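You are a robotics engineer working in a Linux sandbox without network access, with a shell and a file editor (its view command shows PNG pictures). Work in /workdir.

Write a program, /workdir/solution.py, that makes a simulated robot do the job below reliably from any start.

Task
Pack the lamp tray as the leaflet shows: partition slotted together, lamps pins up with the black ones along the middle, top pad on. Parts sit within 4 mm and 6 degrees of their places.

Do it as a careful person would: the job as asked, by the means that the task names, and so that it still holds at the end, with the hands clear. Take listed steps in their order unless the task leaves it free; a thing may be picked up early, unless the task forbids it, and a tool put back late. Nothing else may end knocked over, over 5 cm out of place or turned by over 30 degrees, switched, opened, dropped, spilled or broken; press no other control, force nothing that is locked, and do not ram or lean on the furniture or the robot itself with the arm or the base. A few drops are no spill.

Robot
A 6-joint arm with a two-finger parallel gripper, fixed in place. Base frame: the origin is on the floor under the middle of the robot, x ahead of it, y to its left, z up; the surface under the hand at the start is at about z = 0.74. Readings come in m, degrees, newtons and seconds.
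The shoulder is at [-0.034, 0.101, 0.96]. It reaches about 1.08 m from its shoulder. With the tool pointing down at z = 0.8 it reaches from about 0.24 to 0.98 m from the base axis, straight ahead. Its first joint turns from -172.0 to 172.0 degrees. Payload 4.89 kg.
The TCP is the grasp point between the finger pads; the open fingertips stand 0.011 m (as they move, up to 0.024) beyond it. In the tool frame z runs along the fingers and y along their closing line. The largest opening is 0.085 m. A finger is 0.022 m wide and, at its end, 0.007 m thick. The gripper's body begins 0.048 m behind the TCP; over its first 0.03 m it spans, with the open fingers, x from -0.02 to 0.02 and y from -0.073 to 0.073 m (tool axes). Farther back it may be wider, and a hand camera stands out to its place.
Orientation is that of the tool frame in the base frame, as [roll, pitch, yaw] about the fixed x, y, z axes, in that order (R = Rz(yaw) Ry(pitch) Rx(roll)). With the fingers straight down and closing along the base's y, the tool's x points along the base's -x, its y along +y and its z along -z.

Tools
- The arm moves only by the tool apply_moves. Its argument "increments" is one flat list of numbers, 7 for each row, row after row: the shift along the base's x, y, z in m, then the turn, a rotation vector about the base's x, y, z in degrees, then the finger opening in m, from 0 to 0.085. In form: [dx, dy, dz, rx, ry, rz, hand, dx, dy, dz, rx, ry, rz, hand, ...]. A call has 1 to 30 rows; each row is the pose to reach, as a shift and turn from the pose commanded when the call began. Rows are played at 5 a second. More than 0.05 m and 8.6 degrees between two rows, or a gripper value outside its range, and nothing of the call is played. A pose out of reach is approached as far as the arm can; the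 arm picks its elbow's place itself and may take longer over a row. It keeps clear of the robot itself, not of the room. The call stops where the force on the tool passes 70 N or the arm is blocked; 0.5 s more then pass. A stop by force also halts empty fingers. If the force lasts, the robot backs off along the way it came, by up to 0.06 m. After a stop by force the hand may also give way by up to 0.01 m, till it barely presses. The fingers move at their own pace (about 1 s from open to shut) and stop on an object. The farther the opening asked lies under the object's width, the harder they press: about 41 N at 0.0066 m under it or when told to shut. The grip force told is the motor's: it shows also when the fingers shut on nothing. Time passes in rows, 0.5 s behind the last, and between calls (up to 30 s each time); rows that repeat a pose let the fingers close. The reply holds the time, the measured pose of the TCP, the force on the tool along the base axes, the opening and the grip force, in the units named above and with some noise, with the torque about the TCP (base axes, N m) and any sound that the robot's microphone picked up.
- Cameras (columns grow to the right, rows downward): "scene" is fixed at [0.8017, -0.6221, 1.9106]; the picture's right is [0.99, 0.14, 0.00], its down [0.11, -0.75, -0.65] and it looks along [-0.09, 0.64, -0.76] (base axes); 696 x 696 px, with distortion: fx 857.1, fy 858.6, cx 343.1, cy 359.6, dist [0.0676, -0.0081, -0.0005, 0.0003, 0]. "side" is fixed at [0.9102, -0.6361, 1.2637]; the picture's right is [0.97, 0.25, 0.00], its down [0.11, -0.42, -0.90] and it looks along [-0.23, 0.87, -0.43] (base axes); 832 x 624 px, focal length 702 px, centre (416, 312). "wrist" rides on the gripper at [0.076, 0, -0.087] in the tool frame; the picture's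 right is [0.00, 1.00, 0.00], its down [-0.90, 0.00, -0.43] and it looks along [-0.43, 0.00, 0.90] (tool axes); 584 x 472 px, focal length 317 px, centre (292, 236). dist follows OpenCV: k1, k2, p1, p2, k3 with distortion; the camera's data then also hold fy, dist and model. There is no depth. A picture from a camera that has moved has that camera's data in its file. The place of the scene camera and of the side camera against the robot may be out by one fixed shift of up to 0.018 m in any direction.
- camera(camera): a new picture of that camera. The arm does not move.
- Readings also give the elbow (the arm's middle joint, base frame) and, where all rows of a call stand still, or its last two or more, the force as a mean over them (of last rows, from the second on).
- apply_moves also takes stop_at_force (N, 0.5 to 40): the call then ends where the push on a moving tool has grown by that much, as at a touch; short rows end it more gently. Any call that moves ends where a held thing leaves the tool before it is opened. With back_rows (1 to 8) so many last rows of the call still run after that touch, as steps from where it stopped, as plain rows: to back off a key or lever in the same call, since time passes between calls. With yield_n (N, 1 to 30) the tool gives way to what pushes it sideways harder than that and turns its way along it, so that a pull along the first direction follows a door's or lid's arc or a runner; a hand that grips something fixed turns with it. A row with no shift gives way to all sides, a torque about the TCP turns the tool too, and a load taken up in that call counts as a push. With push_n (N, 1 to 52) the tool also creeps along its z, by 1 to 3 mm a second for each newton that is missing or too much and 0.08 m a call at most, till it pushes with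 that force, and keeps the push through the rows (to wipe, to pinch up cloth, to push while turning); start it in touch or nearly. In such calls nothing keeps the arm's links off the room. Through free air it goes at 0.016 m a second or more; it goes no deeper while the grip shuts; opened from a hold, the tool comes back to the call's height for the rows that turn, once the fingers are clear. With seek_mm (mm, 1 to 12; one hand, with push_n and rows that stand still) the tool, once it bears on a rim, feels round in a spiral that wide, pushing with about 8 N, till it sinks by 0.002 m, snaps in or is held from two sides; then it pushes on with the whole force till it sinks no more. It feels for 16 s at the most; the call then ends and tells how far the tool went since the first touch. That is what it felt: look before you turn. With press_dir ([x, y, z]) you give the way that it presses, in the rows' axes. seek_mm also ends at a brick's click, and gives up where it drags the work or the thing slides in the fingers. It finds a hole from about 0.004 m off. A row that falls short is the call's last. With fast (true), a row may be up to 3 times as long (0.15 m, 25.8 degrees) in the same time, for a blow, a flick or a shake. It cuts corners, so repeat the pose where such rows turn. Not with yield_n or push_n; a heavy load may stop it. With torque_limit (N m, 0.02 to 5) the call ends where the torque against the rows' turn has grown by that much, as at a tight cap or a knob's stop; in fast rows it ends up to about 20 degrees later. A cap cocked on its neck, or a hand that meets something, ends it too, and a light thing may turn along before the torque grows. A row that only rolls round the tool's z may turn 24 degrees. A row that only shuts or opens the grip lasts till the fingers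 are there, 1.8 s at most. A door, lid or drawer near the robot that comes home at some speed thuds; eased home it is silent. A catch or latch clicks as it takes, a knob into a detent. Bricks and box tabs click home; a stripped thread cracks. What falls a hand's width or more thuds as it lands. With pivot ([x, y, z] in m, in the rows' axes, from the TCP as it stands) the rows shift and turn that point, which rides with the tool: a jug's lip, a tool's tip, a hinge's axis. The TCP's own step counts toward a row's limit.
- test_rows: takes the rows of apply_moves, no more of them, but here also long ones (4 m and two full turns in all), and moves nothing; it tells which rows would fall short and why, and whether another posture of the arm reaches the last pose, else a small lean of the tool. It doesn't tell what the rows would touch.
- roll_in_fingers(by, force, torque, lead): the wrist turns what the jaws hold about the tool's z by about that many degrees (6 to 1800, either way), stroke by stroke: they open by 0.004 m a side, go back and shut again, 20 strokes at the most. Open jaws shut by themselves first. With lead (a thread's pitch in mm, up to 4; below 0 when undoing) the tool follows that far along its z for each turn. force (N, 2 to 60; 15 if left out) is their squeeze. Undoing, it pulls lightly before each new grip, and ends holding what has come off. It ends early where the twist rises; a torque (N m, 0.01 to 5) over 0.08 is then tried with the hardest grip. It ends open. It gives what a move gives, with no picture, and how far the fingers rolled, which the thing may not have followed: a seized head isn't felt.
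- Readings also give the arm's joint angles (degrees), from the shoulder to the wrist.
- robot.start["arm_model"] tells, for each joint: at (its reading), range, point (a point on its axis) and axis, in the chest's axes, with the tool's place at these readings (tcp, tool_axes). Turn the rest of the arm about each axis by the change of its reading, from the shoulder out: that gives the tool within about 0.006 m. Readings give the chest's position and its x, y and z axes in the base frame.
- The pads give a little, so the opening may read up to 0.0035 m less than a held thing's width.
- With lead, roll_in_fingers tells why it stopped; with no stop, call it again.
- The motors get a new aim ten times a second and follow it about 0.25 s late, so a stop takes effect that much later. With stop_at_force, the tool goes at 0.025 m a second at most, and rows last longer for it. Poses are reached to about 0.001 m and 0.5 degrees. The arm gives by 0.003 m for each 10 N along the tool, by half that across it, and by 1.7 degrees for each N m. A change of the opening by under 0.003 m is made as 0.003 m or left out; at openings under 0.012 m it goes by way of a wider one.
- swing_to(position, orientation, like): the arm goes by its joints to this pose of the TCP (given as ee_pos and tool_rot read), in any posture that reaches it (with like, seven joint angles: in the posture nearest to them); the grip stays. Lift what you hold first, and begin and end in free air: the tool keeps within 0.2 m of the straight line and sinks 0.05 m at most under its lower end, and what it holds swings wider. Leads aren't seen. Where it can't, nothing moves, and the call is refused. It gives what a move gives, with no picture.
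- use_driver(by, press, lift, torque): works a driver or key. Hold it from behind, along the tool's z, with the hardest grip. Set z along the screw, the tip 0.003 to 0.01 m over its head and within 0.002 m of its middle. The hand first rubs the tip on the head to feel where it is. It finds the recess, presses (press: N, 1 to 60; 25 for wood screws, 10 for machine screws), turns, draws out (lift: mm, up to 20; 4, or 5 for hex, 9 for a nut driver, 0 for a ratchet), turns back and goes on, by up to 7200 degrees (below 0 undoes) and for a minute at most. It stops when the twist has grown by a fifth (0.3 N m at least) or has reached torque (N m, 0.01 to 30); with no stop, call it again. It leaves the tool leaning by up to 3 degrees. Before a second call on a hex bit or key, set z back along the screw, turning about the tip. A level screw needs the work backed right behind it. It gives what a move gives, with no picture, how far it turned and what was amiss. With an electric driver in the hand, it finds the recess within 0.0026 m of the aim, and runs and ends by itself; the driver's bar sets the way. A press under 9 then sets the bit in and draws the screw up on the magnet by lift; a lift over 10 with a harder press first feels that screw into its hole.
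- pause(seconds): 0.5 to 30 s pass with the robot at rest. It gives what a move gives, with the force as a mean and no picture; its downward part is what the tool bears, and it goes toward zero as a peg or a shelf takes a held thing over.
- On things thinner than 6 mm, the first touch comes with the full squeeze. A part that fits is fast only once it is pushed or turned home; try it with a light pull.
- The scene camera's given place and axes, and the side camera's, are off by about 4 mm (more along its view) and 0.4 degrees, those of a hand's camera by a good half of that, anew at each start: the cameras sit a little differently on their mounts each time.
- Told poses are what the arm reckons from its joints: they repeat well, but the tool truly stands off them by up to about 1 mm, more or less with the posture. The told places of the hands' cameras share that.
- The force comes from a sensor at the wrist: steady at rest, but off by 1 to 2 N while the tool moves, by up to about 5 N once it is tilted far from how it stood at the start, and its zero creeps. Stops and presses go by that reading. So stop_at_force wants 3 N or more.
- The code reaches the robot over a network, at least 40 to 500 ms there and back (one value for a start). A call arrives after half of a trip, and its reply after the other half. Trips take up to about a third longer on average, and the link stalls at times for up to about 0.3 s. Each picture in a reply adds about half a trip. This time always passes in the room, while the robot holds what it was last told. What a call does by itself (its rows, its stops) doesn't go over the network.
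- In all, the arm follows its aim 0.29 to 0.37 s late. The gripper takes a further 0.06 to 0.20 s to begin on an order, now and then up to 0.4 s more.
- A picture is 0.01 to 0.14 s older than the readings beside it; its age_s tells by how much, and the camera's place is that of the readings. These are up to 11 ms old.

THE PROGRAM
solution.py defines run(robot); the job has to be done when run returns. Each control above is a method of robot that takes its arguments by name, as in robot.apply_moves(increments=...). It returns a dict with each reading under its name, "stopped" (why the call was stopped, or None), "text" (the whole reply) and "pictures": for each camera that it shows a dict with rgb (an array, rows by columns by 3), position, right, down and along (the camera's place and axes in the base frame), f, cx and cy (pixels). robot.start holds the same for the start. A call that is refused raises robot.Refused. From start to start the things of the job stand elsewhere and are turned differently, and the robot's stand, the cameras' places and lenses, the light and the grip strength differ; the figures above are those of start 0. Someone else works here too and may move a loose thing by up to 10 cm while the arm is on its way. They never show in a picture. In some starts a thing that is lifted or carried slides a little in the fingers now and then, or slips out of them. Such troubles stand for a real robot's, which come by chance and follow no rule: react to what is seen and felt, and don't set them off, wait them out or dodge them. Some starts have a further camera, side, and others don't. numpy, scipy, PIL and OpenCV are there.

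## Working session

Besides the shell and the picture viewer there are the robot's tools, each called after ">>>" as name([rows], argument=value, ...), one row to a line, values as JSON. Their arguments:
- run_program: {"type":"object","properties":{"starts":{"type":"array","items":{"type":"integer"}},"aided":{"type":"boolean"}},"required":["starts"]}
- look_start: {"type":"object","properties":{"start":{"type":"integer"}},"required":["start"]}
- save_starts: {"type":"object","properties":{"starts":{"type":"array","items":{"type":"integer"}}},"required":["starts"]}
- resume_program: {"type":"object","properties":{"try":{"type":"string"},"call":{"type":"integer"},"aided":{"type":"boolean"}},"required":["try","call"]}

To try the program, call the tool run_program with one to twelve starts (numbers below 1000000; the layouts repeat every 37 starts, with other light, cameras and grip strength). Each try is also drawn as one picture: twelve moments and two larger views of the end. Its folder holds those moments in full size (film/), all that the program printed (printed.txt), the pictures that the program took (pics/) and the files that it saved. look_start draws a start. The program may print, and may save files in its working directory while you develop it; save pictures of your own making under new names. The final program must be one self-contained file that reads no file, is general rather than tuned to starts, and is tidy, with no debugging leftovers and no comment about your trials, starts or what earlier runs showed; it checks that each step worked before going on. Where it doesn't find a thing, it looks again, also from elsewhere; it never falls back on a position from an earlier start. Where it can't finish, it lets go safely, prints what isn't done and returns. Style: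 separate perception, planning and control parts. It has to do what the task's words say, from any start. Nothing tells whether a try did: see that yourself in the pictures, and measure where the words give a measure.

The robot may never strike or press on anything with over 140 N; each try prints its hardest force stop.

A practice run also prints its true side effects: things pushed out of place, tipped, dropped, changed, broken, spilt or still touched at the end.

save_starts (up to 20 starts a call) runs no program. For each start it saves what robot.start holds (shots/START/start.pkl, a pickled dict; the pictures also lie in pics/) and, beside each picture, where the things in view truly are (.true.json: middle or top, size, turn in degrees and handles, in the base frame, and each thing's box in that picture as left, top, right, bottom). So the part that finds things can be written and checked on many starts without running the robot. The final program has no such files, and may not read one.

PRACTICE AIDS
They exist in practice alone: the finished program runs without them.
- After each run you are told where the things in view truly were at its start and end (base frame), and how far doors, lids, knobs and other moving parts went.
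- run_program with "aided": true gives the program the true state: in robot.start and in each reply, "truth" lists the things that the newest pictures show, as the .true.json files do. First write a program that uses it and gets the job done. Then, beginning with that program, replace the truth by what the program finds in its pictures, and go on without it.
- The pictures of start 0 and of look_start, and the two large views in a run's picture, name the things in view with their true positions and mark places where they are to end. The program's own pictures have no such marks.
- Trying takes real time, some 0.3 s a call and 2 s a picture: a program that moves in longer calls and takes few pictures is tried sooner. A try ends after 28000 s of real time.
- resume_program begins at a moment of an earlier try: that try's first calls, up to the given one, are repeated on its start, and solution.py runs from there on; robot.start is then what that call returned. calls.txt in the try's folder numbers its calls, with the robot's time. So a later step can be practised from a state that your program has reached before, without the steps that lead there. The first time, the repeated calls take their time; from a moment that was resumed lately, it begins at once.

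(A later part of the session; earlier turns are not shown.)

```bash
cd /workdir && sed -n 330,613p src/e_job.py; cat dev/footer.py
```

```text
        """The part that is in a slot, or None; one that seems out of place is looked at again."""
        sightings = []
        for view in self.slot_views(slot):
            self.refresh_tray(view)
            part, strength = self.sight(view, slot)
            if self.confirms(slot, part, strength):
                return part
            sightings.append((part, strength))
        part, strength = max(sightings, key=lambda sighting: sighting[1])
        return part if strength > CLEAR and not isinstance(slot.shape, Strip) else None

    def doubtful_lamps(self):
        """The slots of packed lamps that a picture from above each pair does not confirm."""
        bench, doubtful = self.bench, []
        slots = [slot for slot in packing_order() if isinstance(slot.shape, Lamp)]
        for pair in zip(slots[::2], slots[1::2]):
            middle = np.mean([place(bench.tray.pose @ slot.pose, Lamp.HEIGHT * Z) for slot in pair], axis=0)
            view = self.view_of(middle, 0.165, 15.0, opening=0.06)
            self.refresh_tray(view)
            doubtful += [slot for slot in pair if not self.confirms(slot, *self.sight(view, slot))]
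        return doubtful


class Job:
    """Packs one part after the other, and tries again where a step did not work."""

    ATTEMPTS = 8

    def __init__(self, robot):
        self.hand, self.bench = Hand(robot), Bench(BENCH_HEIGHT)
        self.arm = self.hand.arm
        self.scout = Scout(self.hand, self.bench)

    # ---- single movements ---------------------------------------------------------------

    def approach(self, part, transfer):
        """Go above a part; False if it is no longer where it stood."""
        bench = self.bench
        self.hand.travel(self.arm.drawn_in(transfer.above(part, 0.06)), bench, transfer.opening)
        there = part not in bench.loose or self.scout.still_there(part)
        bench.forget(part)
        return there

    def pick(self, part, transfer):
        """Grip a part from above it and lift it; False if it is not held well."""
        hand, hold = self.hand, hold_of(part.shape)
        hand.settle(transfer.above(part, 0.03), 0.001)
        if hand.feel_to(transfer.above(part, 0.0), 0.005) < 0.003:
            hand.set_fingers(hold.shut)
            say("gripped", hand.width)
            if hold.width - 0.002 < hand.width < hold.approach - 0.005:
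                in_hand = inverse(transfer.grip) @ transfer.take @ inverse(hand.tool) @ part.pose
                hand.cargo = Thing(part.shape, shift(y=-in_hand[1, 3]) @ in_hand)
            else:
                hand.set_fingers(transfer.opening)
        hand.withdraw()
        return hand.cargo is not None and hand.holds_firmly()

    def set_down(self, pose):
        """Put what is held down outside the tray, feeling for the surface."""
        hand = self.hand
        goal = max((way @ inverse(hand.cargo.pose) for way in either_way(pose)), key=self.arm.reaches)
        hand.travel(self.arm.drawn_in(raised(goal, LIFT)), self.bench)
        hand.settle(self.arm.drawn_in(raised(goal, 0.045)))
        short = hand.feel_to(self.arm.drawn_in(raised(goal, -0.001)))
        say("set down", short)
        hand.let_go()
        hand.withdraw()

    def seated_tool(self, transfer):
        return self.bench.tray.pose @ transfer.seat @ inverse(self.hand.cargo.pose)

    def take_aim(self, transfer):
        """From above the slot, look at where the tray stands."""
        hand = self.hand
        back = 0.045 if isinstance(hand.cargo.shape, Strip) else 0.0
        hand.travel(raised(self.seated_tool(transfer), LIFT) @ shift(back), self.bench)
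        if hand.cargo.shape is PAD:
            self.scout.refresh_held_pad(hand.look())
            hand.settle(raised(self.seated_tool(transfer), HOVER))
            hand.feel_to(raised(self.seated_tool(transfer), 0.012))
            view = hand.look()
            self.scout.refresh_held_pad(view)
            found = self.scout.refresh_tray(view)
            hand.slide(raised(self.seated_tool(transfer), HOVER))
        else:
            found = self.scout.refresh_tray(hand.look())
        if not found:
            say("LOSTTRAY")
            self.scout.find_tray()

    def lower(self, transfer, offset):
        """Lower the part into its slot; True if it went all the way."""
        hand, hold = self.hand, hold_of(self.hand.cargo.shape)
        seat = self.bench.tray.pose @ transfer.seat
        goal = shift(*seat[:3, :3] @ offset) @ self.seated_tool(transfer)
        hand.travel(raised(goal, LIFT), self.bench)
        hand.settle(raised(goal, HOVER), hold.tolerance)
        short = hand.feel_to(goal)
        say("lowered", short, hand.reading["force"], hand.reading["torque"])
        if 0.007 < short < hold.snug:
            short = hand.feel_to(goal, force=15.0)
            say("pushed", short, hand.reading["force"], hand.reading["torque"])
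        if short > 0.003:
            say("SHORT", round(short * 1000))
        if short < hold.slack:
            return True
        hand.slide(raised(goal, LIFT))
        return False

    def put(self, transfer, offsets):
        for _ in range(hold_of(self.hand.cargo.shape).tries):
            self.take_aim(transfer)
            if self.lower(transfer, next(offsets)):
                self.hand.let_go()
                self.hand.withdraw()
                return True
        return False

    # ---- moving a part and following it up ------------------------------------------------

    def move(self, part, slot, home, offsets):
        """Take a part to its slot, or else to its home on the bench.

        Returns where it was left, or None if someone had moved it.
        """
        hand, blocked = self.hand, False
        transfer = plan_transfer(self.arm, self.bench, part, either_way(slot.pose), hand.tool)
        if transfer is None:
            return self.right_strip(part, home)
        if not self.approach(part, transfer):
            say("GONE", slot.shape.name)
            return None
        try:
            try:
                if self.pick(part, transfer):
                    blocked = not self.put(transfer, offsets)
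                    if not blocked:
                        return self.bench.tray.pose @ slot.pose
                elif hand.cargo is None:
                    say("NOPICK", slot.shape.name)
                    return part.pose
            finally:
                if hand.cargo is not None:
                    say("PUTBACK", slot.shape.name)
                    self.set_down(home)
        except Slipped as slip:
            say("SLIPPED", slot.shape.name + " %.0f %.0f" % (1e3 * distance(slip.pose, part.pose), 1e3 * distance(slip.pose, self.bench.tray.pose @ slot.pose)), slip.pose)
            return slip.pose
        if blocked:
            self.clear_way(slot, Thing(part.shape, home))
        return home

    def clear_way(self, slot, part):
        """Deal with lamps that may have kept a part, which is back on the bench, from its slot."""
        self.bench.loose.append(part)
        if slot.shape is PAD:
            self.check_lamps()
        elif isinstance(slot.shape, Lamp):
            for lamp in LAMPS.values():
                self.recover(lamp, origin(self.bench.tray.pose @ slot.pose))
        self.bench.forget(part)

    def relay(self, part, transfer):
        """Move a stray part to where it is easier to grip; returns where it was left."""
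        goal = self.bench.tray.pose @ transfer.seat
        try:
            self.approach(part, transfer)
            self.pick(part, transfer)
            if self.hand.cargo is None:
                say("NOPICK", part.shape.name)
                return part.pose
            self.set_down(goal)
            return goal
        except Slipped as slip:
            say("SLIPPED", part.shape.name, slip.pose)
            return slip.pose

    def right_strip(self, part, home):
        """Take the next step to stand a fallen strip in the rack again."""
        plan = isinstance(part.shape, Strip) and plan_righting(self.arm, self.bench, part, home, self.hand.tool)
        if not plan:
            raise Unfinished("a %s cannot be gripped where it lies" % part.shape.name)
        say("SCOOP" if plan[0] is part else "PROP", part.shape.name, plan[0].pose, plan[1].take, plan[1].seat)
        return self.relay(*plan)

    def press_home(self, strip, slot):
        """Press a strip that has stuck in its slots down with the fingertips."""
        hand = self.hand
        for goal in plan_presses(self.arm, self.bench, strip, slot):
            hand.travel(raised(goal, HOVER), self.bench, 0.0)
            say("PRESS", hand.feel_to(goal, force=20.0))
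            hand.rise(HOVER)

    def stand_up(self, lamp, views):
        """Stand a stray lamp on the bench."""
        places = self.scout.free_places(views, origin(lamp.pose))
        transfer = plan_rescue(self.arm, self.bench, lamp, places)
        if transfer is None:
            raise Unfinished("a %s cannot be gripped where it lies" % lamp.shape.name)
        say("RESCUE", lamp.shape.name + " %.0f %.0f" % (lean_of(lamp.pose), 1e3 * lamp.pose[2, 3]), lamp.pose, transfer.take, transfer.seat)
        return self.relay(lamp, transfer)

    def recover(self, shape, spot, radius=0.14):
        """A strip or the pad that has gone astray near a spot, or None; lamps are stood up instead."""
        for _ in range(self.ATTEMPTS // 2):
            stray, views = self.scout.find_stray(shape, spot, radius)
            if stray is None or not isinstance(shape, Lamp):
                return stray
            spot = origin(self.stand_up(stray, views))
        return None

    def follow_up(self, slot, left_at):
        """The part for a slot as it lies now, given where it left the fingers, or None."""
        seat = self.bench.tray.pose @ slot.pose
        near = np.linalg.norm((origin(left_at) - origin(seat))[:2]) < 0.05
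        part = near and self.scout.look_into(slot) or self.recover(slot.shape, origin(left_at))
        if isinstance(slot.shape, Strip):
            part = part or self.search(slot.shape)
            if not self.bench.in_place(part, slot) and slot.engages(inverse(self.bench.tray.pose) @ part.pose):
                self.press_home(part, slot)
                part = self.scout.look_into(slot) or self.recover(slot.shape, origin(seat))
        return part

    def search(self, shape):
        """Look all over the bench for a part in any attitude."""
        say("SEARCH", shape.name)
        tray = origin(self.bench.tray.pose)
        stations = sorted(self.arm.stations(self.bench.height), key=lambda spot: np.linalg.norm(spot - tray))
        for spot in [tray, *stations]:
            part = self.recover(shape, spot, 0.16)
            if part is not None or isinstance(shape, Lamp) and self.bench.of_shape(shape):
                return part
        raise Unfinished("a %s was not found" % shape.name)

    # ---- the steps of the leaflet -----------------------------------------------------------

    def pack(self, slot, part=None):
        bench, offsets, home = self.bench, itertools.cycle(AIM_OFFSETS), None
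        for _ in range(self.ATTEMPTS):
            if part is None:
                part = self.scout.find(slot.shape) or self.scout.find(slot.shape) or self.search(slot.shape)
                home = part.pose if part in bench.loose else home
            if part is not None:
                left_at = self.move(part, slot, part.pose if home is None else home, offsets)
                part = None if left_at is None else self.follow_up(slot, left_at)
            if bench.in_place(part, slot):
                bench.packed.append(slot)
                return
            say("AGAIN" if part is None else "REGRIP", slot.shape.name)
        raise Unfinished("a %s could not be put into its place" % slot.shape.name)

    def check_lamps(self):
        """Look at all the lamps again, and pack anew those that have been disturbed."""
        for slot in self.scout.doubtful_lamps():
            say("DOUBT", slot.shape.name)
            self.bench.packed.remove(slot)
            part = self.follow_up(slot, self.bench.tray.pose @ slot.pose)
            if self.bench.in_place(part, slot):
                self.bench.packed.append(slot)
            else:
                self.pack(slot, part)

    def run(self):
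        self.scout.survey()
        for slot in packing_order():
            if slot.shape is PAD:
                self.check_lamps()
            self.pack(slot)

    def leave(self):
        """Take the hand clear of the work."""
        self.hand.travel(self.scout.home, self.bench)


def run(robot):
    job = Job(robot)
    try:
        job.run()
        print("The tray is packed.")
    except (Unfinished, robot.Refused) as reason:
        left = [slot.shape.name for slot in packing_order() if slot not in job.bench.packed]
        print("Stopped: %s. Not packed: %s." % (reason, ", ".join(left)))
    job.leave()


# DEV ONLY
import pickle as _pk, time as _tm, copy as _cp, traceback as _tb
_LOG = []
_JOB = [None]
def _fmt(a):
    if isinstance(a, np.ndarray) and a.shape == (4, 4):
        r = Rotation.from_matrix(a[:3, :3]).as_rotvec(degrees=True)
        return "[%.1f %.1f %.1f | %.1f %.1f %.1f]" % (*(a[:3, 3] * 1e3), *r)
    if isinstance(a, (float, np.floating)):
        return "%.4f" % a
    if isinstance(a, Thing): return a.shape.name + _fmt(a.pose)
    if isinstance(a, Fit): return "Fit(%s %.2f %.2fmm)" % (_fmt(a.pose), a.support, a.spread * 1e3)
    if isinstance(a, (list, tuple)): return "(" + " ".join(map(_fmt, a)) + ")"
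    return str(a)
_EV = []
def say(*a):
    if str(a[0]).isupper(): _EV.append(" ".join(map(_fmt, a[:2])))
    print("   ", *map(_fmt, a))
import os as _os, json as _js, sys as _sys
_K = int(_os.getcwd().split("start")[-1]) if "start" in _os.getcwd() else 0
_RNG = np.random.default_rng(_K)
_CFG = _js.load(open("/workdir/dev/inject.json")) if _os.path.exists("/workdir/dev/inject.json") else {}
_CFG = _CFG if _K >= 900000 else {}
_DONE = set()
def _inject(name, kw):
    """practice only (start numbers from 900000): let the part go in mid-carry"""
    j = _JOB[0]
    if name != "apply_moves" or not _CFG or j is None or j.hand.cargo is None: return False
    f = _sys._getframe(2); names = []
    while f: names.append(f.f_code.co_name); f = f.f_back
    n = len(j.bench.packed)
    if n >= _CFG.get("until", 99): raise KeyboardInterrupt
    slots = _CFG["slots"][_K % len(_CFG["slots"])]
    if "travel" not in names or "take_aim" not in names or n in _DONE or n not in slots: return False
    _DONE.add(n)
    rows = np.array(kw["increments"]).reshape(-1, 7)
    r = int(_RNG.uniform(*_CFG["share"]) * len(rows))
    rows[r:, 6] = j.hand.width + 0.006
    rows = rows[:r + 2]
    rows = np.vstack([rows, rows[-1:], rows[-1:]])
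    kw["increments"] = rows.ravel().tolist()
    say("INJECT", j.hand.cargo.shape.name, r, origin(j.hand.tool) + rows[min(r + 1, len(rows) - 1), :3])
    return True
_run = run
def run(robot):
    count = [0]
    class Spy:
        start = robot.start
        Refused = robot.Refused
        def __getattr__(self, name):
            def call(**kw):
                count[0] += 1
                dropped = _inject(name, kw)
                o = getattr(robot, name)(**kw)
                if dropped:
                    count[0] += 1
                    o = robot.apply_moves(increments=[0, 0, 0, 0, 0, 0, 0.0])
                if name == "camera":
                    j = _JOB[0]; b = j.bench
                    pic = o["pictures"][kw["camera"]]
                    _LOG.append(dict(call=count[0], camera=kw["camera"], meta={k: v for k, v in pic.items() if k != "rgb"},
                        png=cv2.imencode(".png", pic["rgb"])[1], reading={k: v for k, v in j.hand.reading.items() if k not in ("pictures", "text")},
                        mount=j.hand.mount, cargo=j.hand.cargo and (j.hand.cargo.shape.name, j.hand.cargo.pose),
                        things=b and [(t.shape.name, t.pose) for t in b.things()], packed=b and len(b.packed), truth=o.get("truth")))
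                    print("PIC", len(_LOG) - 1, "call", count[0], kw["camera"], "t", j.hand.reading["time"])
                elif o.get("stopped"):
                    print("STOP call", count[0], o["stopped"][:90], o["ee_pos"], o["force"], o["torque"], o["width"])
                elif "sound" in o.get("text", "") or "heard" in o.get("text", ""):
                    print("SOUND call", count[0], o["text"][-200:])
                return o
            return call
    init = Job.__init__
    def spy_init(self, r):
        init(self, r); _JOB[0] = self
    Job.__init__ = spy_init
    t0 = _tm.process_time()
    try:
        _run(Spy())
    except KeyboardInterrupt:
        pass
    except Exception:
        print(_tb.format_exc())
    finally:
        Job.__init__ = init
        _pk.dump(_LOG, open("log.pkl", "wb"))
        print(" " * 3000)
        print("SUMMARY packed", len(_JOB[0].bench.packed), "events", _EV)
        print("cpu", _tm.process_time() - t0, "calls", count[0], "pics", len(_LOG))
```

```bash
cd /workdir && sed -n 1,300p src/b_perception.py
```

```text
# ======================================================================================
# Perception
# ======================================================================================

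NOMINAL_MOUNT = np.array([[0.0, -0.9026, -0.4305, 0.0757],
                          [1.0, 0.0, 0.0, 0.0],
                          [0.0, -0.4305, 0.9026, -0.0864],
                          [0.0, 0.0, 0.0, 1.0]])
BENCH_COLOUR = np.array([80, 95, 84], np.float32)
ON_BENCH = (0, 1, 5)
ANY_WAY = (0, 1, 2, 3, 4, 5)
FAINT, CLEAR = 0.28, 0.4


def told_camera_pose(picture):
    pose = shift(*picture["position"])
    axes = np.array([picture["right"], picture["down"], picture["along"]]).T
    pose[:3, :3] = Rotation.from_matrix(axes).as_matrix()
    return pose


def nudge(step):
    """Pose for a small step: three shifts in metres, three turns in degrees."""
    return shift(*step[:3]) @ turn(step[3:])


def tints(rgb):
    """How warm and how green each pixel is, whatever its brightness."""
    red, green, blue = np.moveaxis(np.log(rgb + 4.0), -1, 0)
    return red - blue, 2 * green - red - blue


def soft(value, width):
    return np.clip(value / width, -1, 1)


def sample(image, pixels, interpolation):
    grid = pixels.astype(np.float32).reshape(pixels.shape[0], -1, 2)
    return cv2.remap(image, grid, None, interpolation).reshape(pixels.shape[:-1] + image.shape[2:])


class View:
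    """A picture, balanced on the bench's colour, with the pose and lens that it was taken with."""

    def __init__(self, picture, pose, tool=None, opening=None):
        self.pose, self.tool = pose, tool
        self.focal = np.array([picture["f"], picture.get("fy", picture["f"])])
        self.centre = np.array([picture["cx"], picture["cy"]]) - 0.5
        self.distortion = picture.get("dist")
        self.rgb = self._balanced(picture["rgb"].astype(np.float32))
        self.clear = np.ones(self.rgb.shape[:2], np.float32)
        self.clear[:3] = self.clear[-3:] = self.clear[:, :3] = self.clear[:, -3:] = 0
        if tool is not None:
            for solid in gripper_solids(opening):
                self.blot(self.clear, place(tool, solid), 5)
        self._layers = {}

    @staticmethod
    def _balanced(rgb):
        coarse = cv2.blur(rgb, (5, 5))[::4, ::4]
        warmth, greenness = tints(coarse)
        bench = (greenness > 0.2) & (np.abs(warmth + 0.05) < 0.22) & (coarse[..., 1] > 45)
        if bench.sum() < 300:
            return rgb
        gain = BENCH_COLOUR / np.median(coarse[bench], axis=0)
        return (rgb * gain / gain[1] * np.clip(gain[1], 0.7, 1.4)).astype(np.float32)

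    def blot(self, image, solid, margin):
        """Set to zero where a convex piece appears, and some pixels around it."""
        hull = cv2.convexHull(np.round(self.project(solid)).astype(np.int32))
        cv2.fillConvexPoly(image, hull, 0)
        cv2.polylines(image, [hull], True, 0, 2 * margin)

    @property
    def eye(self):
        return self.pose[:3, 3]

    def project(self, points, pose=None):
        pose = self.pose if pose is None else pose
        local = (points - pose[:3, 3]) @ pose[:3, :3]
        flat = np.clip(local[..., :2] / np.maximum(local[..., 2:], 1e-3), -2.5, 2.5)
        if self.distortion is not None:
            k1, k2, p1, p2, k3 = self.distortion
            x, y = flat[..., 0], flat[..., 1]
            r = np.minimum(x * x + y * y, 1.0)
            gain = 1 + r * (k1 + r * (k2 + r * k3))
            flat = np.stack([x * gain + 2 * p1 * x * y + p2 * (r + 2 * x * x),
                             y * gain + 2 * p2 * x * y + p1 * (r + 2 * y * y)], -1)
        return flat * self.focal + self.centre

    def layer(self, name):
        """Edge images, and colour classes from -1 (surely not) to 1 (surely), 0 where unseen."""
        if not self._layers:
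            sharp = cv2.GaussianBlur(self.rgb, (0, 0), 0.6)
            smooth = cv2.GaussianBlur(self.rgb, (0, 0), 0.9)
            warmth, greenness = tints(smooth)
            light = smooth[..., 0] / BENCH_COLOUR[0]
            classes = {
                "bench": np.minimum.reduce([soft(greenness - 0.17, 0.04), soft(light - 0.3, 0.1),
                                            soft(0.24 - np.abs(warmth + 0.05), 0.05)]),
                "card": np.minimum(soft(warmth - 0.3, 0.08), soft(light - 0.4, 0.1)),
                "blue": soft(-0.4 - warmth, 0.1),
                "white": np.minimum.reduce([soft(light - 1.2, 0.15), soft(0.18 - greenness, 0.04),
                                            soft(0.24 - np.abs(warmth - 0.06), 0.05)]),
                "grey": np.minimum.reduce([soft(light - 0.3, 0.1), soft(0.12 - greenness, 0.04),
                                           soft(0.33 - np.abs(warmth - 0.2), 0.05)]),
                "paper": np.minimum(soft(light - 1.75, 0.15), soft(0.3 - warmth, 0.05)),
                "black": np.minimum.reduce([soft(0.68 - smooth[..., 1] / BENCH_COLOUR[1], 0.08),
                                            soft(0.22 - greenness, 0.08),
                                            soft(0.5 - np.abs(warmth), 0.08)]),
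            }
            warm = sharp[..., 0] - 0.85 * sharp[..., 2]
            classes["glow"] = np.clip(warm / 50, 0, 1.5)
            classes["only blue"] = np.maximum(classes["blue"], 0)
            self._layers = {key: value * self.clear for key, value in classes.items()}
            self._layers.update(warm=warm, colour=sharp, clear=self.clear)
        return self._layers[name]

    def sample(self, name, pixels, interpolation=cv2.INTER_LINEAR):
        return sample(self.layer(name), pixels, interpolation)

    def at(self, name, points):
        return self.sample(name, self.project(points))

    def share(self, name, points):
        """The part of the points in sight that show a colour class; None if few are in sight."""
        seen = self.at("clear", points) > 0.9
        if seen.mean() < 0.3:
            return None
        return float((self.at(name, points)[seen] > 0).mean())


# ---- coarse search: slide a set of colour probes over the bench -----------------------

def patch(xs, ys, z, spacing=0.008):
    axes = [np.linspace(a, b, max(1, round(abs(b - a) / spacing) + 1)) for a, b in (xs, ys)]
    return np.array([(x, y, z) for x in axes[0] for y in axes[1]])


def border(length, width, z):
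    sides = [patch((-length, length), (s * width, s * width), z) for s in (1, -1)]
    return np.vstack(sides + [patch((s * length, s * length), (-width, width), z) for s in (1, -1)])


def disc(radius, z):
    return np.vstack([ring((0, 0, z), radius * share, count)
                      for share, count in ((1.0, 16), (0.65, 10), (0.3, 5))])


def scan(view, probes, bench_z, centre, radius, step, yaws, count, apart, least):
    """Best poses for probes of (colour class, points at one height, weight), best first."""
    extent = max(np.linalg.norm(points[:, :2], axis=1).max() for _, points, _ in probes)
    rim, half = int(extent / step) + 2, int(radius / step)
    ticks = step * np.arange(-half - rim, half + rim + 1)
    xs, ys = np.meshgrid(centre[0] + ticks, centre[1] + ticks)
    plans = [view.at(name, np.dstack([xs, ys, np.full_like(xs, bench_z + points[0, 2])]))
             for name, points, _ in probes]
    total = sum(abs(weight) for _, _, weight in probes)
    size = cv2.getOptimalDFTSize(len(ticks))
    spectra = [cv2.dft(np.pad(plan, (0, size - len(ticks)))) for plan in plans]
    best = np.full((2 * half + 1, 2 * half + 1), -1.0, np.float32)
    best_yaw = np.zeros_like(best)
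    for yaw in yaws:
        product = 0
        for spectrum, (_, points, weight) in zip(spectra, probes):
            cells = np.round(place(turn(Z * yaw), points)[:, :2] / step).astype(int) + rim
            kernel = np.zeros((size, size), np.float32)
            np.add.at(kernel, (cells[:, 1], cells[:, 0]), weight / total / len(points))
            product = product + cv2.mulSpectrums(spectrum, cv2.dft(kernel), 0, conjB=True)
        score = cv2.idft(product, flags=cv2.DFT_SCALE)[:len(best), :len(best)]
        best_yaw[score > best] = yaw
        best = np.maximum(best, score)
    best = 0.95 * best + 0.05 * cv2.GaussianBlur(best, (0, 0), 2)
    found = []
    while len(found) < count and best.max() > least:
        row, column = np.unravel_index(best.argmax(), best.shape)
        position = xs[row + rim, column + rim], ys[row + rim, column + rim], bench_z
        found.append((upright(position, best_yaw[row, column]), float(best[row, column])))
        cv2.circle(best, (int(column), int(row)), int(apart / step), -1.0, -1)
    return found


def poses(hits):
    return [pose for pose, _ in hits]


def scan_tray(view, bench_z, centre, radius):
    length, width = TRAY.OUTER
    probes = [("card", patch((-0.1, 0.1), (-0.06, 0.06), 0.02, 0.012), 0.5)]
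    for z in (0.002, TRAY.HEIGHT):
        probes += [("card", border(length - 0.005, width - 0.004, z), 1.0),
                   ("card", border(length + 0.007, width + 0.007, z), -1.0)]
    return scan(view, probes, bench_z, centre, radius, 0.004, range(0, 180, 4), 3, 0.08, 0.2)


def scan_pad(view, bench_z, centre, radius):
    length, width = PAD.HALF
    top = PAD.THICKNESS
    holes = np.vstack([ring(hole, 0.007, 6) for hole in PAD.holes])
    webs = np.vstack([ring(hole, 0.022, 8) for hole in PAD.holes])
    probes = [("card", holes, -1.0), ("card", webs, 1.0),
              ("card", border(length + 0.007, width + 0.007, top), -0.5)]
    return scan(view, probes, bench_z, centre, radius, 0.004, range(0, 180, 4), 2, 0.1, 0.3)


def scan_clutter(view, bench_z, centre, radius):
    """Places that look like a mix of card and blue, the size of the strips' rack."""
    probes = [("card", disc(0.06, 0.02), 1.0), ("blue", disc(0.06, 0.02), 1.0),
              ("bench", disc(0.07, 0.01), -0.5), ("bench", ring((0, 0, 0), 0.125, 48), 0.5)]
    return scan(view, probes, bench_z, centre, radius, 0.006, [0], 10, 0.1, -0.1)


def scan_strips(view, strips, foot_z, centre, radius, yaws):
    """Places for a set of (strip, sideways offset) that stand side by side on their edges."""
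    tops, flanks, ends, beyond = [], [], [], []
    for strip, y in strips:
        half, top = strip.length / 2, strip.HEIGHT
        tops.append(patch((-half, half), (y, y), top, 0.002))
        for side in (1, -1):
            flanks.append(tops[-1] + side * 0.004 * Y)
            ends.append(patch((side * (half - 0.014), side * (half - 0.002)), (y, y), top, 0.002))
            beyond.append(ends[-1] + side * 0.016 * X)
    probes = [("glow", np.vstack(points), weight)
              for points, weight in ((tops, 1.0), (flanks, -1.0), (ends, 0.3), (beyond, -0.3))]
    probes += [("only blue", top - 0.01 * Z, 0.1 if strip is SHORT_STRIP else -0.1)
               for top, (strip, _) in zip(tops, strips)]
    return scan(view, probes, foot_z, centre, radius, 0.002, yaws, 3, 0.02, 0.04)


def scan_leaflets(view, bench_z, centre, radius):
    def line(low, high, rise):
        run = rise * LEAFLET.RUN / LEAFLET.RISE
        return patch((low, high), (run, run), rise)

    half = LEAFLET.WIDTH / 2
    probes = [("paper", line(-half, half, -0.012), -1.0),
              ("paper", line(-half, half, LEAFLET.RISE + 0.012), -1.0)]
    for rise in (0.008, 0.09, 0.18, LEAFLET.RISE - 0.008):
        beside = np.vstack([line(s * (half + 0.008), s * (half + 0.03), rise) for s in (1, -1)])
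        probes += [("paper", line(0.005 - half, half - 0.005, rise), 0.8), ("paper", beside, -0.3)]
    return scan(view, probes, bench_z, centre, radius, 0.008, range(0, 360, 3), 2, 0.4, 0.45)


def scan_lamps(view, colour, bench_z, centre, radius):
    probes = [(colour, disc(0.019, 0.008), 1.0), (colour, disc(0.007, 0.042), 0.5),
              (colour, ring((0, 0, 0.008), 0.032, 32), -1.0),
              (colour, ring((0, 0, 0.05), 0.03, 32), -0.3),
              ("bench", ring((0, 0, 0.004), 0.034, 32), 0.5)]
    return scan(view, probes, bench_z, centre, radius, 0.003, [0], 20, 0.04, 0.35)


# ---- fine fit: pull a shape's edges onto those of the picture --------------------------

@dataclass
class Fit:
    pose: np.ndarray
    support: float = 0.0
    spread: float = 1.0

    def good(self, support=0.5, spread=0.0005):
        return self.support >= support and self.spread <= spread


@dataclass
class Matches:
    points: np.ndarray
    targets: np.ndarray
    normals: np.ndarray
    weights: np.ndarray

    def misses(self, pixels):
        return ((pixels - self.targets) * self.normals).sum(1)


def match_edges(view, shape, pose, reach, hiders=()):
    """For each edge sample in sight, the best picture edge within reach pixels across it."""
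    samples = shape.outline(place(inverse(pose), view.eye))
    points = place(pose, samples[:, :3])
    seen = np.ones(len(points), bool)
    for other in hiders:
        back = inverse(other.pose)
        seen &= ~other.shape.hides(place(back, view.eye), place(back, points))
    if len(points):
        seen &= view.at("clear", points) > 0.99
    samples, points = samples[seen], points[seen]
    if not len(points):
        return Matches(np.zeros((0, 3)), np.zeros((0, 2)), np.zeros((0, 2)), np.zeros(0))
    pixels = view.project(points)
    along, outward = (view.project(place(pose, samples[:, :3] + 1e-4 * samples[:, k:k + 3])) - pixels
                      for k in (3, 6))
    along = unit(along)
    normals = along[:, ::-1] * (1, -1)
    normals *= np.where((normals * outward).sum(1) < 0, -1, 1)[:, None]

    steps = np.arange(-reach - 1.0, reach + 1.01, 0.5)
    lines = pixels[:, None] + steps[None, :, None] * normals[:, None]
    signed = shape.channel == "warm"
    profile = np.mean([view.sample("warm" if signed else "colour", lines + k * along[:, None],
```

```bash
cd /workdir && sed -n 300,598p src/b_perception.py
```

```text
    profile = np.mean([view.sample("warm" if signed else "colour", lines + k * along[:, None],
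                                   cv2.INTER_CUBIC) for k in (-1, 0, 1)], axis=0)
    slope = profile[:, :-2] - profile[:, 2:]
    if not signed:
        slope = np.linalg.norm(slope + 2 * (slope - slope.mean(-1, keepdims=True)), axis=-1) / 2
    steps = steps[1:-1]
    before, here, after = slope[:, :-2], slope[:, 1:-1], slope[:, 2:]
    merit = np.where((here >= before) & (here >= after), here, 0) * (1 - 0.4 * (steps[1:-1] / reach) ** 2)
    rows, peak = np.arange(len(points)), merit.argmax(1)
    before, here, after = before[rows, peak], here[rows, peak], after[rows, peak]
    fraction = np.clip(0.5 * (before - after) / (before - 2 * here + after - 1e-6), -0.5, 0.5)
    offsets = steps[1:-1][peak] + 0.5 * fraction
    weights = np.clip((here - 2.0) / 8.0, 0, 1) * (merit[rows, peak] > 0)
    return Matches(samples[:, :3], pixels + offsets[:, None] * normals, normals, weights)


def solve(misses, sigmas, start, tolerance):
    """Robust least squares with a Gaussian prior; returns the step and its covariance."""
    def terms(scaled):
        values = misses(scaled * sigmas)
        robust = np.sign(values) * tolerance * np.sqrt(np.log1p((values / tolerance) ** 2))
        return np.r_[robust / 0.5, scaled]

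    result = least_squares(terms, start / sigmas, method="lm", max_nfev=25 * len(sigmas), xtol=1e-4)
    return result.x * sigmas, np.linalg.inv(result.jac.T @ result.jac) * np.outer(sigmas, sigmas)


def fit_shape(views, shape, pose, free=ON_BENCH, reaches=(8, 5, 3, 2), hiders=(), sigmas=(0.01, 5.0),
              frame=None):
    """Fit a pose to pictures along the free axes (0-2 shifts, 3-5 turns) of its own or a frame."""
    free, frame = list(free), pose if frame is None else frame
    in_frame = inverse(frame) @ pose
    scale = np.repeat(sigmas, 3)[free]
    values = np.zeros(len(free))

    def posed(values):
        step = np.zeros(6)
        step[free] = values
        return frame @ nudge(step) @ in_frame

    def misses(values):
        moved = posed(values)
        return np.concatenate([found.misses(view.project(place(moved, found.points)))
                               for view, found in zip(views, matches)])

    for reach in reaches:
        matches = [match_edges(view, shape, posed(values), reach, hiders) for view in views]
        weights = np.concatenate([found.weights for found in matches])
        if np.count_nonzero(weights) < 12:
            return Fit(pose)
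        values, covariance = solve(lambda v: misses(v) * weights, scale, values, reach / 4)
    support = np.mean((np.abs(misses(values)) < 0.9) & (weights > 0.1))
    spread = max(np.sqrt(covariance[k, k]) for k, axis in enumerate(free) if axis < 3)
    return Fit(posed(values), float(support), float(spread))


def calibrate(views, tray, mount):
    """Find the hand camera's true mount and the tray's pose from several views of the tray."""
    sigmas = np.r_[[0.004] * 3, [0.3] * 3, 0.02, 0.02, 0.001, 5.0]
    values = np.zeros(10)

    def unpack(values):
        return mount @ nudge(values[:6]), tray @ nudge(np.r_[values[6:9], 0, 0, values[9]])

    def misses(values):
        new_mount, new_tray = unpack(values)
        return [m.misses(view.project(place(new_tray, m.points), view.tool @ new_mount))
                for view, m in zip(views, matches)]

    for reach in (12, 8, 5, 3, 2, 2):
        new_mount, new_tray = unpack(values)
        for view in views:
            view.pose = view.tool @ new_mount
        matches = [match_edges(view, TRAY, new_tray, reach) for view in views]
        weights = np.concatenate([m.weights for m in matches])
        values, _ = solve(lambda v: np.concatenate(misses(v)) * weights, sigmas, values, reach / 4)
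    support = min(np.mean((np.abs(miss) < 0.9) & (m.weights > 0.1)) if len(miss) else 0.0
                  for miss, m in zip(misses(values), matches))
    return (*unpack(values), float(support))


def find_pins(view, lamp, pose, reach=0.003):
    """A lamp's pose from the round edges of its pin heads, and how clearly they stand out."""
    step, half = 0.00025, 64
    ticks = step * np.arange(-half, half + 1)
    xs, ys = np.meshgrid(ticks, ticks)
    pixels = view.project(place(pose, np.dstack([xs, ys, np.full_like(xs, lamp.HEIGHT)])))
    light = np.log(np.abs(view.sample("colour", pixels, cv2.INTER_CUBIC).mean(-1)) + 25)
    down, right = np.gradient(cv2.GaussianBlur(light, (0, 0), 1.2), 1000 * step)
    slope = right + 1j * down
    edges = np.exp(2j * np.angle(slope)) * np.abs(slope) / (np.abs(slope) + 0.1)
    spokes = (xs + 1j * ys)[half - 16:half + 17, half - 16:half + 17]
    rim = np.exp(-0.5 * ((np.abs(spokes) - lamp.PIN_RADIUS) / 0.0003) ** 2)
    head = np.exp(2j * np.angle(spokes)) * rim / rim.sum()
    spots = np.float32(cv2.filter2D(edges.real, -1, head.real) + cv2.filter2D(edges.imag, -1, head.imag))
    span = int(reach / step)
    best = (-1.0, 0, 0, 0)
    for yaw in range(180):
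        offset = lamp.PIN_OFFSET / step * turn(Z * yaw)[:2, 0]
        first, second = (cv2.getRectSubPix(spots, (2 * span + 1,) * 2, tuple(half + side * offset))
                         for side in (1, -1))
        score = (first + second) / 2 - 0.3 * np.abs(first - second)
        row, column = np.unravel_index(score.argmax(), score.shape)
        best = max(best, (float(score[row, column]), yaw, column - span, row - span))
    strength, yaw, column, row = best
    return pose @ upright((step * column, step * row, 0), yaw), strength


def find_top_edge(view, strip, seat):
    """The pose of a strip in its slots, from where its grey or blue face ends, and how clearly."""
    side = np.sign(place(inverse(seat), view.eye)[1]) * strip.THICKNESS / 2
    edge = patch((-0.42 * strip.length, 0.42 * strip.length), (side, side), strip.HEIGHT, 0.002)
    options = [seat @ shift(z=rise) @ turn(Y * pitch)
               for rise in np.arange(-0.003, 0.026, 0.0005) for pitch in np.arange(-5, 5.1, 0.25)]
    points = np.array([place(option, edge) for option in options])
    above, below = (tints(view.at("colour", points + height * Z) + 30)[0] for height in (0.0014, -0.0014))
    contrast = (above - below) * view.at("clear", points)
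    best = contrast.mean(1).argmax()
    return options[best], float(np.mean(contrast[best] > 0.05))


# ---- finding the things -----------------------------------------------------------------

def refit_tray(view, pose, hiders):
    """The tray near a pose; its walls show several parallel edges, so several starts are tried."""
    def attempt(x, y, reaches=(4, 3, 2)):
        return fit_shape([view], TRAY, pose @ shift(x, y), ON_BENCH, reaches, hiders, (0.003, 2.0))

    near = attempt(0, 0)
    if near.support > 0.93:
        return near
    others = [attempt(x, y) for x, y in ((0.0035, 0), (-0.0035, 0), (0, 0.003), (0, -0.003))]
    best = max([*others, attempt(0, 0, (12, 8, 5, 3, 2))], key=lambda fit: fit.support)
    return best if best.support > near.support + 0.04 else near


def spot_free_places(view, bench_z, centre, radius):
    """Places with nothing but bare bench around them."""
    probes = [("bench", np.vstack([disc(0.025, 0), disc(0.045, 0)]), 1.0)]
    return poses(scan(view, probes, bench_z, centre, radius, 0.006, [0], 30, 0.04, 0.93))


def spot_racks(view, bench_z, centre, radius, others, strips):
    """Likely places of the rack by the strips that stand in it, best first."""
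    seeds = [pose for pose in poses(scan_clutter(view, bench_z, centre, radius))
             if all(distance(pose, other) > 0.14 for other in others)]
    found = [hit for seed in seeds[:5] for hit in
             scan_strips(view, strips, bench_z + RACK.FLOOR, origin(seed), 0.05, range(0, 360, 2))]
    return [pose @ shift(z=-RACK.FLOOR) for pose in poses(sorted(found, key=lambda hit: -hit[1]))]


def spot_lamps(view, lamp, bench_z, centre, radius, hiders=()):
    """Upright lamps of one colour whose outlines fit a close picture."""
    fits = [fit_shape([view], lamp, pose, (0, 1), (9, 5, 3, 2), hiders)
            for pose, score in scan_lamps(view, lamp.colour, bench_z, centre, radius) if score > 0.5]
    return [fit.pose for fit in fits if fit.good(0.6, 0.001)]


def fit_strip(view, strip, pose, hiders, reach=0.015):
    """Fit a standing strip: sideways by its top edges, then lengthwise by its ends and slots."""
    pose = fit_shape([view], strip, pose, (1, 5), (6, 4, 2), hiders).pose
    offsets = np.arange(-reach, reach, 0.0002)
    points = np.zeros((len(strip.marks), len(offsets), 3))
    points[..., 0], points[..., 2] = strip.marks[:, None] + offsets, strip.HEIGHT
    before, after = (view.at("colour", place(pose, points + side * 0.0006 * X)) for side in (-1, 1))
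    steps = np.sqrt(np.linalg.norm(before - after, axis=2) * view.at("clear", place(pose, points)))
    pose = pose @ shift(offsets[steps.sum(0).argmax()])
    return fit_shape([view], strip, pose, ON_BENCH, (2, 2), hiders)


def face_matches(view, strip, pose):
    """Short strips are blue and long ones are not; a strip seen edge on passes."""
    eye = place(inverse(pose), view.eye)
    if abs(eye[1]) < 0.3 * eye[2]:
        return True
    side = np.sign(eye[1]) * strip.THICKNESS / 2
    blue = view.share("blue", place(pose, patch((-0.07, 0.07), (side, side), strip.HEIGHT - 0.008)))
    return blue is None or (blue > 0.4) == (strip is SHORT_STRIP)


def check_rack(view, pose, racked):
    """The strips that stand in a rack at this pose, and how well the picture bears each out."""
    strips = [Thing(strip, pose @ shift(0, y, RACK.FLOOR)) for strip, y in racked]
    fits = [fit_strip(view, strip.shape, strip.pose, [other for other in strips if other is not strip])
            for strip in strips]
    return strips, [fit.support * face_matches(view, strip.shape, fit.pose)
                    for strip, fit in zip(strips, fits)]


def fit_packed_pad(view, seat, hiders):
    """The pad in or on the tray; the rim looks much like its edge, so several heights are tried."""
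    fits = [fit_shape([view], PAD, raised_seat, ANY_WAY, reaches, hiders, (0.004, 2.0))
            for raised_seat in (seat, seat @ shift(z=0.007), seat @ shift(z=0.014))
            for reaches in ((3, 2, 2), (8, 5, 3, 2))]
    return max(fits, key=lambda fit: fit.support)


# ---- parts that have gone astray ---------------------------------------------------------

class Evidence:
    """Where a picture shows a colour that no known thing accounts for, and what hides the rest."""

    STEP, GRAZING = 3, 0.1

    def __init__(self, view, shape, things):
        self.view, colour = view, shape.colour
        height, width = view.clear.shape
        pixels = np.dstack(np.meshgrid(np.arange(width), np.arange(height)))[1::self.STEP, 1::self.STEP]
        rays = unit(np.dstack([(pixels - view.centre) / view.focal, np.ones(pixels.shape[:2])]))
        depth = np.full(pixels.shape[:2], 2.0)
        coloured = np.uint8(cv2.blur(view.layer(colour), (7, 7)) > -0.1)
        open_to_view = 1.0 - np.float32(cv2.morphologyEx(coloured, cv2.MORPH_OPEN, np.ones((91, 91))))
        for thing in things:
            camera = inverse(thing.pose) @ view.pose
            for limits in thing.shape.boxes * (thing.shape is not RACK):
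                depth = np.minimum(depth, entry(limits, origin(camera), place(camera, rays)))
            if thing.shape.colour == colour or thing.shape is LEAFLET:
                for solid in thing.shape.solids:
                    view.blot(open_to_view, place(thing.pose, solid), 3)
        depth = cv2.resize(depth.astype(np.float32), (width, height), interpolation=cv2.INTER_NEAREST)
        halo = np.ones((3, 3) if isinstance(shape, Strip) else (1, 1))
        shown = cv2.dilate(view.layer(colour), halo) * open_to_view
        self.image = np.dstack([cv2.GaussianBlur(shown, (0, 0), 1.4), depth])

    def at(self, points):
        """From 1 (of that colour) to -1 (not so); 0 where the picture cannot tell."""
        pixels = self.view.project(points).astype(np.float32)
        found = sample(self.image, pixels, cv2.INTER_NEAREST)
        return found[..., 0] * (np.linalg.norm(points - self.view.eye, axis=-1) < found[..., 1] + 0.004)

    def score(self, skin, frames):
        """For many poses, the area of a skin that is borne out, less the area that is not."""
        turns, shifts = frames[:, :3, :3].transpose(0, 2, 1), frames[:, None, :3, 3]
        points, normals = skin[:, :3] @ turns + shifts, skin[:, 3:6] @ turns
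        rays = self.view.eye - points
        ranges = np.linalg.norm(rays, axis=-1)
        facing = np.maximum((normals * rays).sum(-1) / ranges - self.GRAZING, 0) / ranges ** 2
        found = self.at(points)
        return (facing * skin[:, 6] * np.where(skin[:, 6] > 0, found, np.maximum(found, 0))).sum(1)


def random_steps(rng, count, shifts, turns):
    steps = np.tile(np.eye(4), (count, 1, 1))
    size = 0.1 ** rng.random((count, 1))
    steps[:, :3, 3] = rng.normal(size=(count, 3)) * size * shifts
    steps[:, :3, :3] = Rotation.from_rotvec(rng.normal(size=(count, 3)) * size * turns, True).as_matrix()
    return steps


def search_poses(evidence, shape, centre, radius):
    """Poses in any attitude that best explain the evidence: many guesses, each climbing uphill."""
    rng = np.random.default_rng(0)
    extent = np.ptp(shape.hull, axis=0)
    middle = shift(z=shape.HEIGHT / 2)

    def score(frames):
        frames = frames @ inverse(middle)
        lowest = (frames[:, 2, :3] @ shape.skin[:, :3].T).min(1) + frames[:, 2, 3]
        return sum(each.score(shape.skin, frames) for each in evidence) - 5 * np.maximum(centre[2] - lowest, 0)

    points = centre + rng.uniform((-radius, -radius, 0.005), (radius, radius, 0.09), (400, 400, 3))
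    votes = sum(each.at(points) for each in evidence) + 0.7 * rng.random((400, 400))
    points = points.reshape(-1, 3)[np.argsort(-votes.ravel())[:3000]].repeat(4, axis=0)
    angles = rng.normal(size=(len(points), 3)) * (1000, *shape.TUMBLE)
    frames = np.tile(np.eye(4), (len(points), 1, 1))
    frames[:, :3, 3], frames[:, :3, :3] = points, Rotation.from_euler("ZYX", angles, True).as_matrix()
    scores = score(frames)
    for keep in np.geomspace(200, 12, 30).astype(int):
        frames = frames[np.argsort(-scores)]
        kinds = np.round(np.c_[frames[:, :3, 3] / 0.02, 1.2 * frames[:, :3, 2]])
        firsts = np.unique(kinds, axis=0, return_index=True)[1]
        frames = frames[np.sort(firsts)[:keep]]
        brood, pace = 2000 // len(frames), np.sqrt(keep / 200)
        steps = random_steps(rng, len(frames) * brood, pace * (0.008 + 0.08 * extent),
                             pace * 1.5 / (extent.sum() - extent))
        steps[::brood] = np.eye(4)
        children = frames.repeat(brood, axis=0) @ steps
        merits = score(children).reshape(-1, brood)
        frames, scores = children[brood * np.arange(len(frames)) + merits.argmax(1)], merits.max(1)
    return list(frames @ inverse(middle))


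def locate_stray(views, shape, things, centre, radius, seeds=()):
    """The fit of a part in any attitude near a place on the bench, or None if nothing shows there."""
    evidence = [Evidence(view, shape, things) for view in views]

    def best_of(guesses):
        fits = [fit_shape(views, shape.contour, pose, ANY_WAY, (6, 4, 3, 2, 2), things, (0.003, 3.0))
                for pose in guesses]
        frames = np.array([fit.pose for fit in fits])
        scores = np.mean([each.score(shape.skin, frames) for each in evidence], axis=0)
        return max(zip(fits, scores), key=lambda pair: pair[0].support ** 2 * pair[1])

    fit, score = best_of([*search_poses(evidence, shape, centre, radius), *seeds])
    if score > 0.002 and isinstance(shape, Strip):
        fit, score = best_of(fit.pose @ shift(x) for x in np.linspace(-0.07, 0.07, 15))
        fit, score = best_of([fit.pose, fit.pose @ shift(z=shape.HEIGHT) @ turn(X * 180)])
    say("stray", shape.name, len(views), 0, fit, score * 1000)
    return fit if score > 0.002 else None
```

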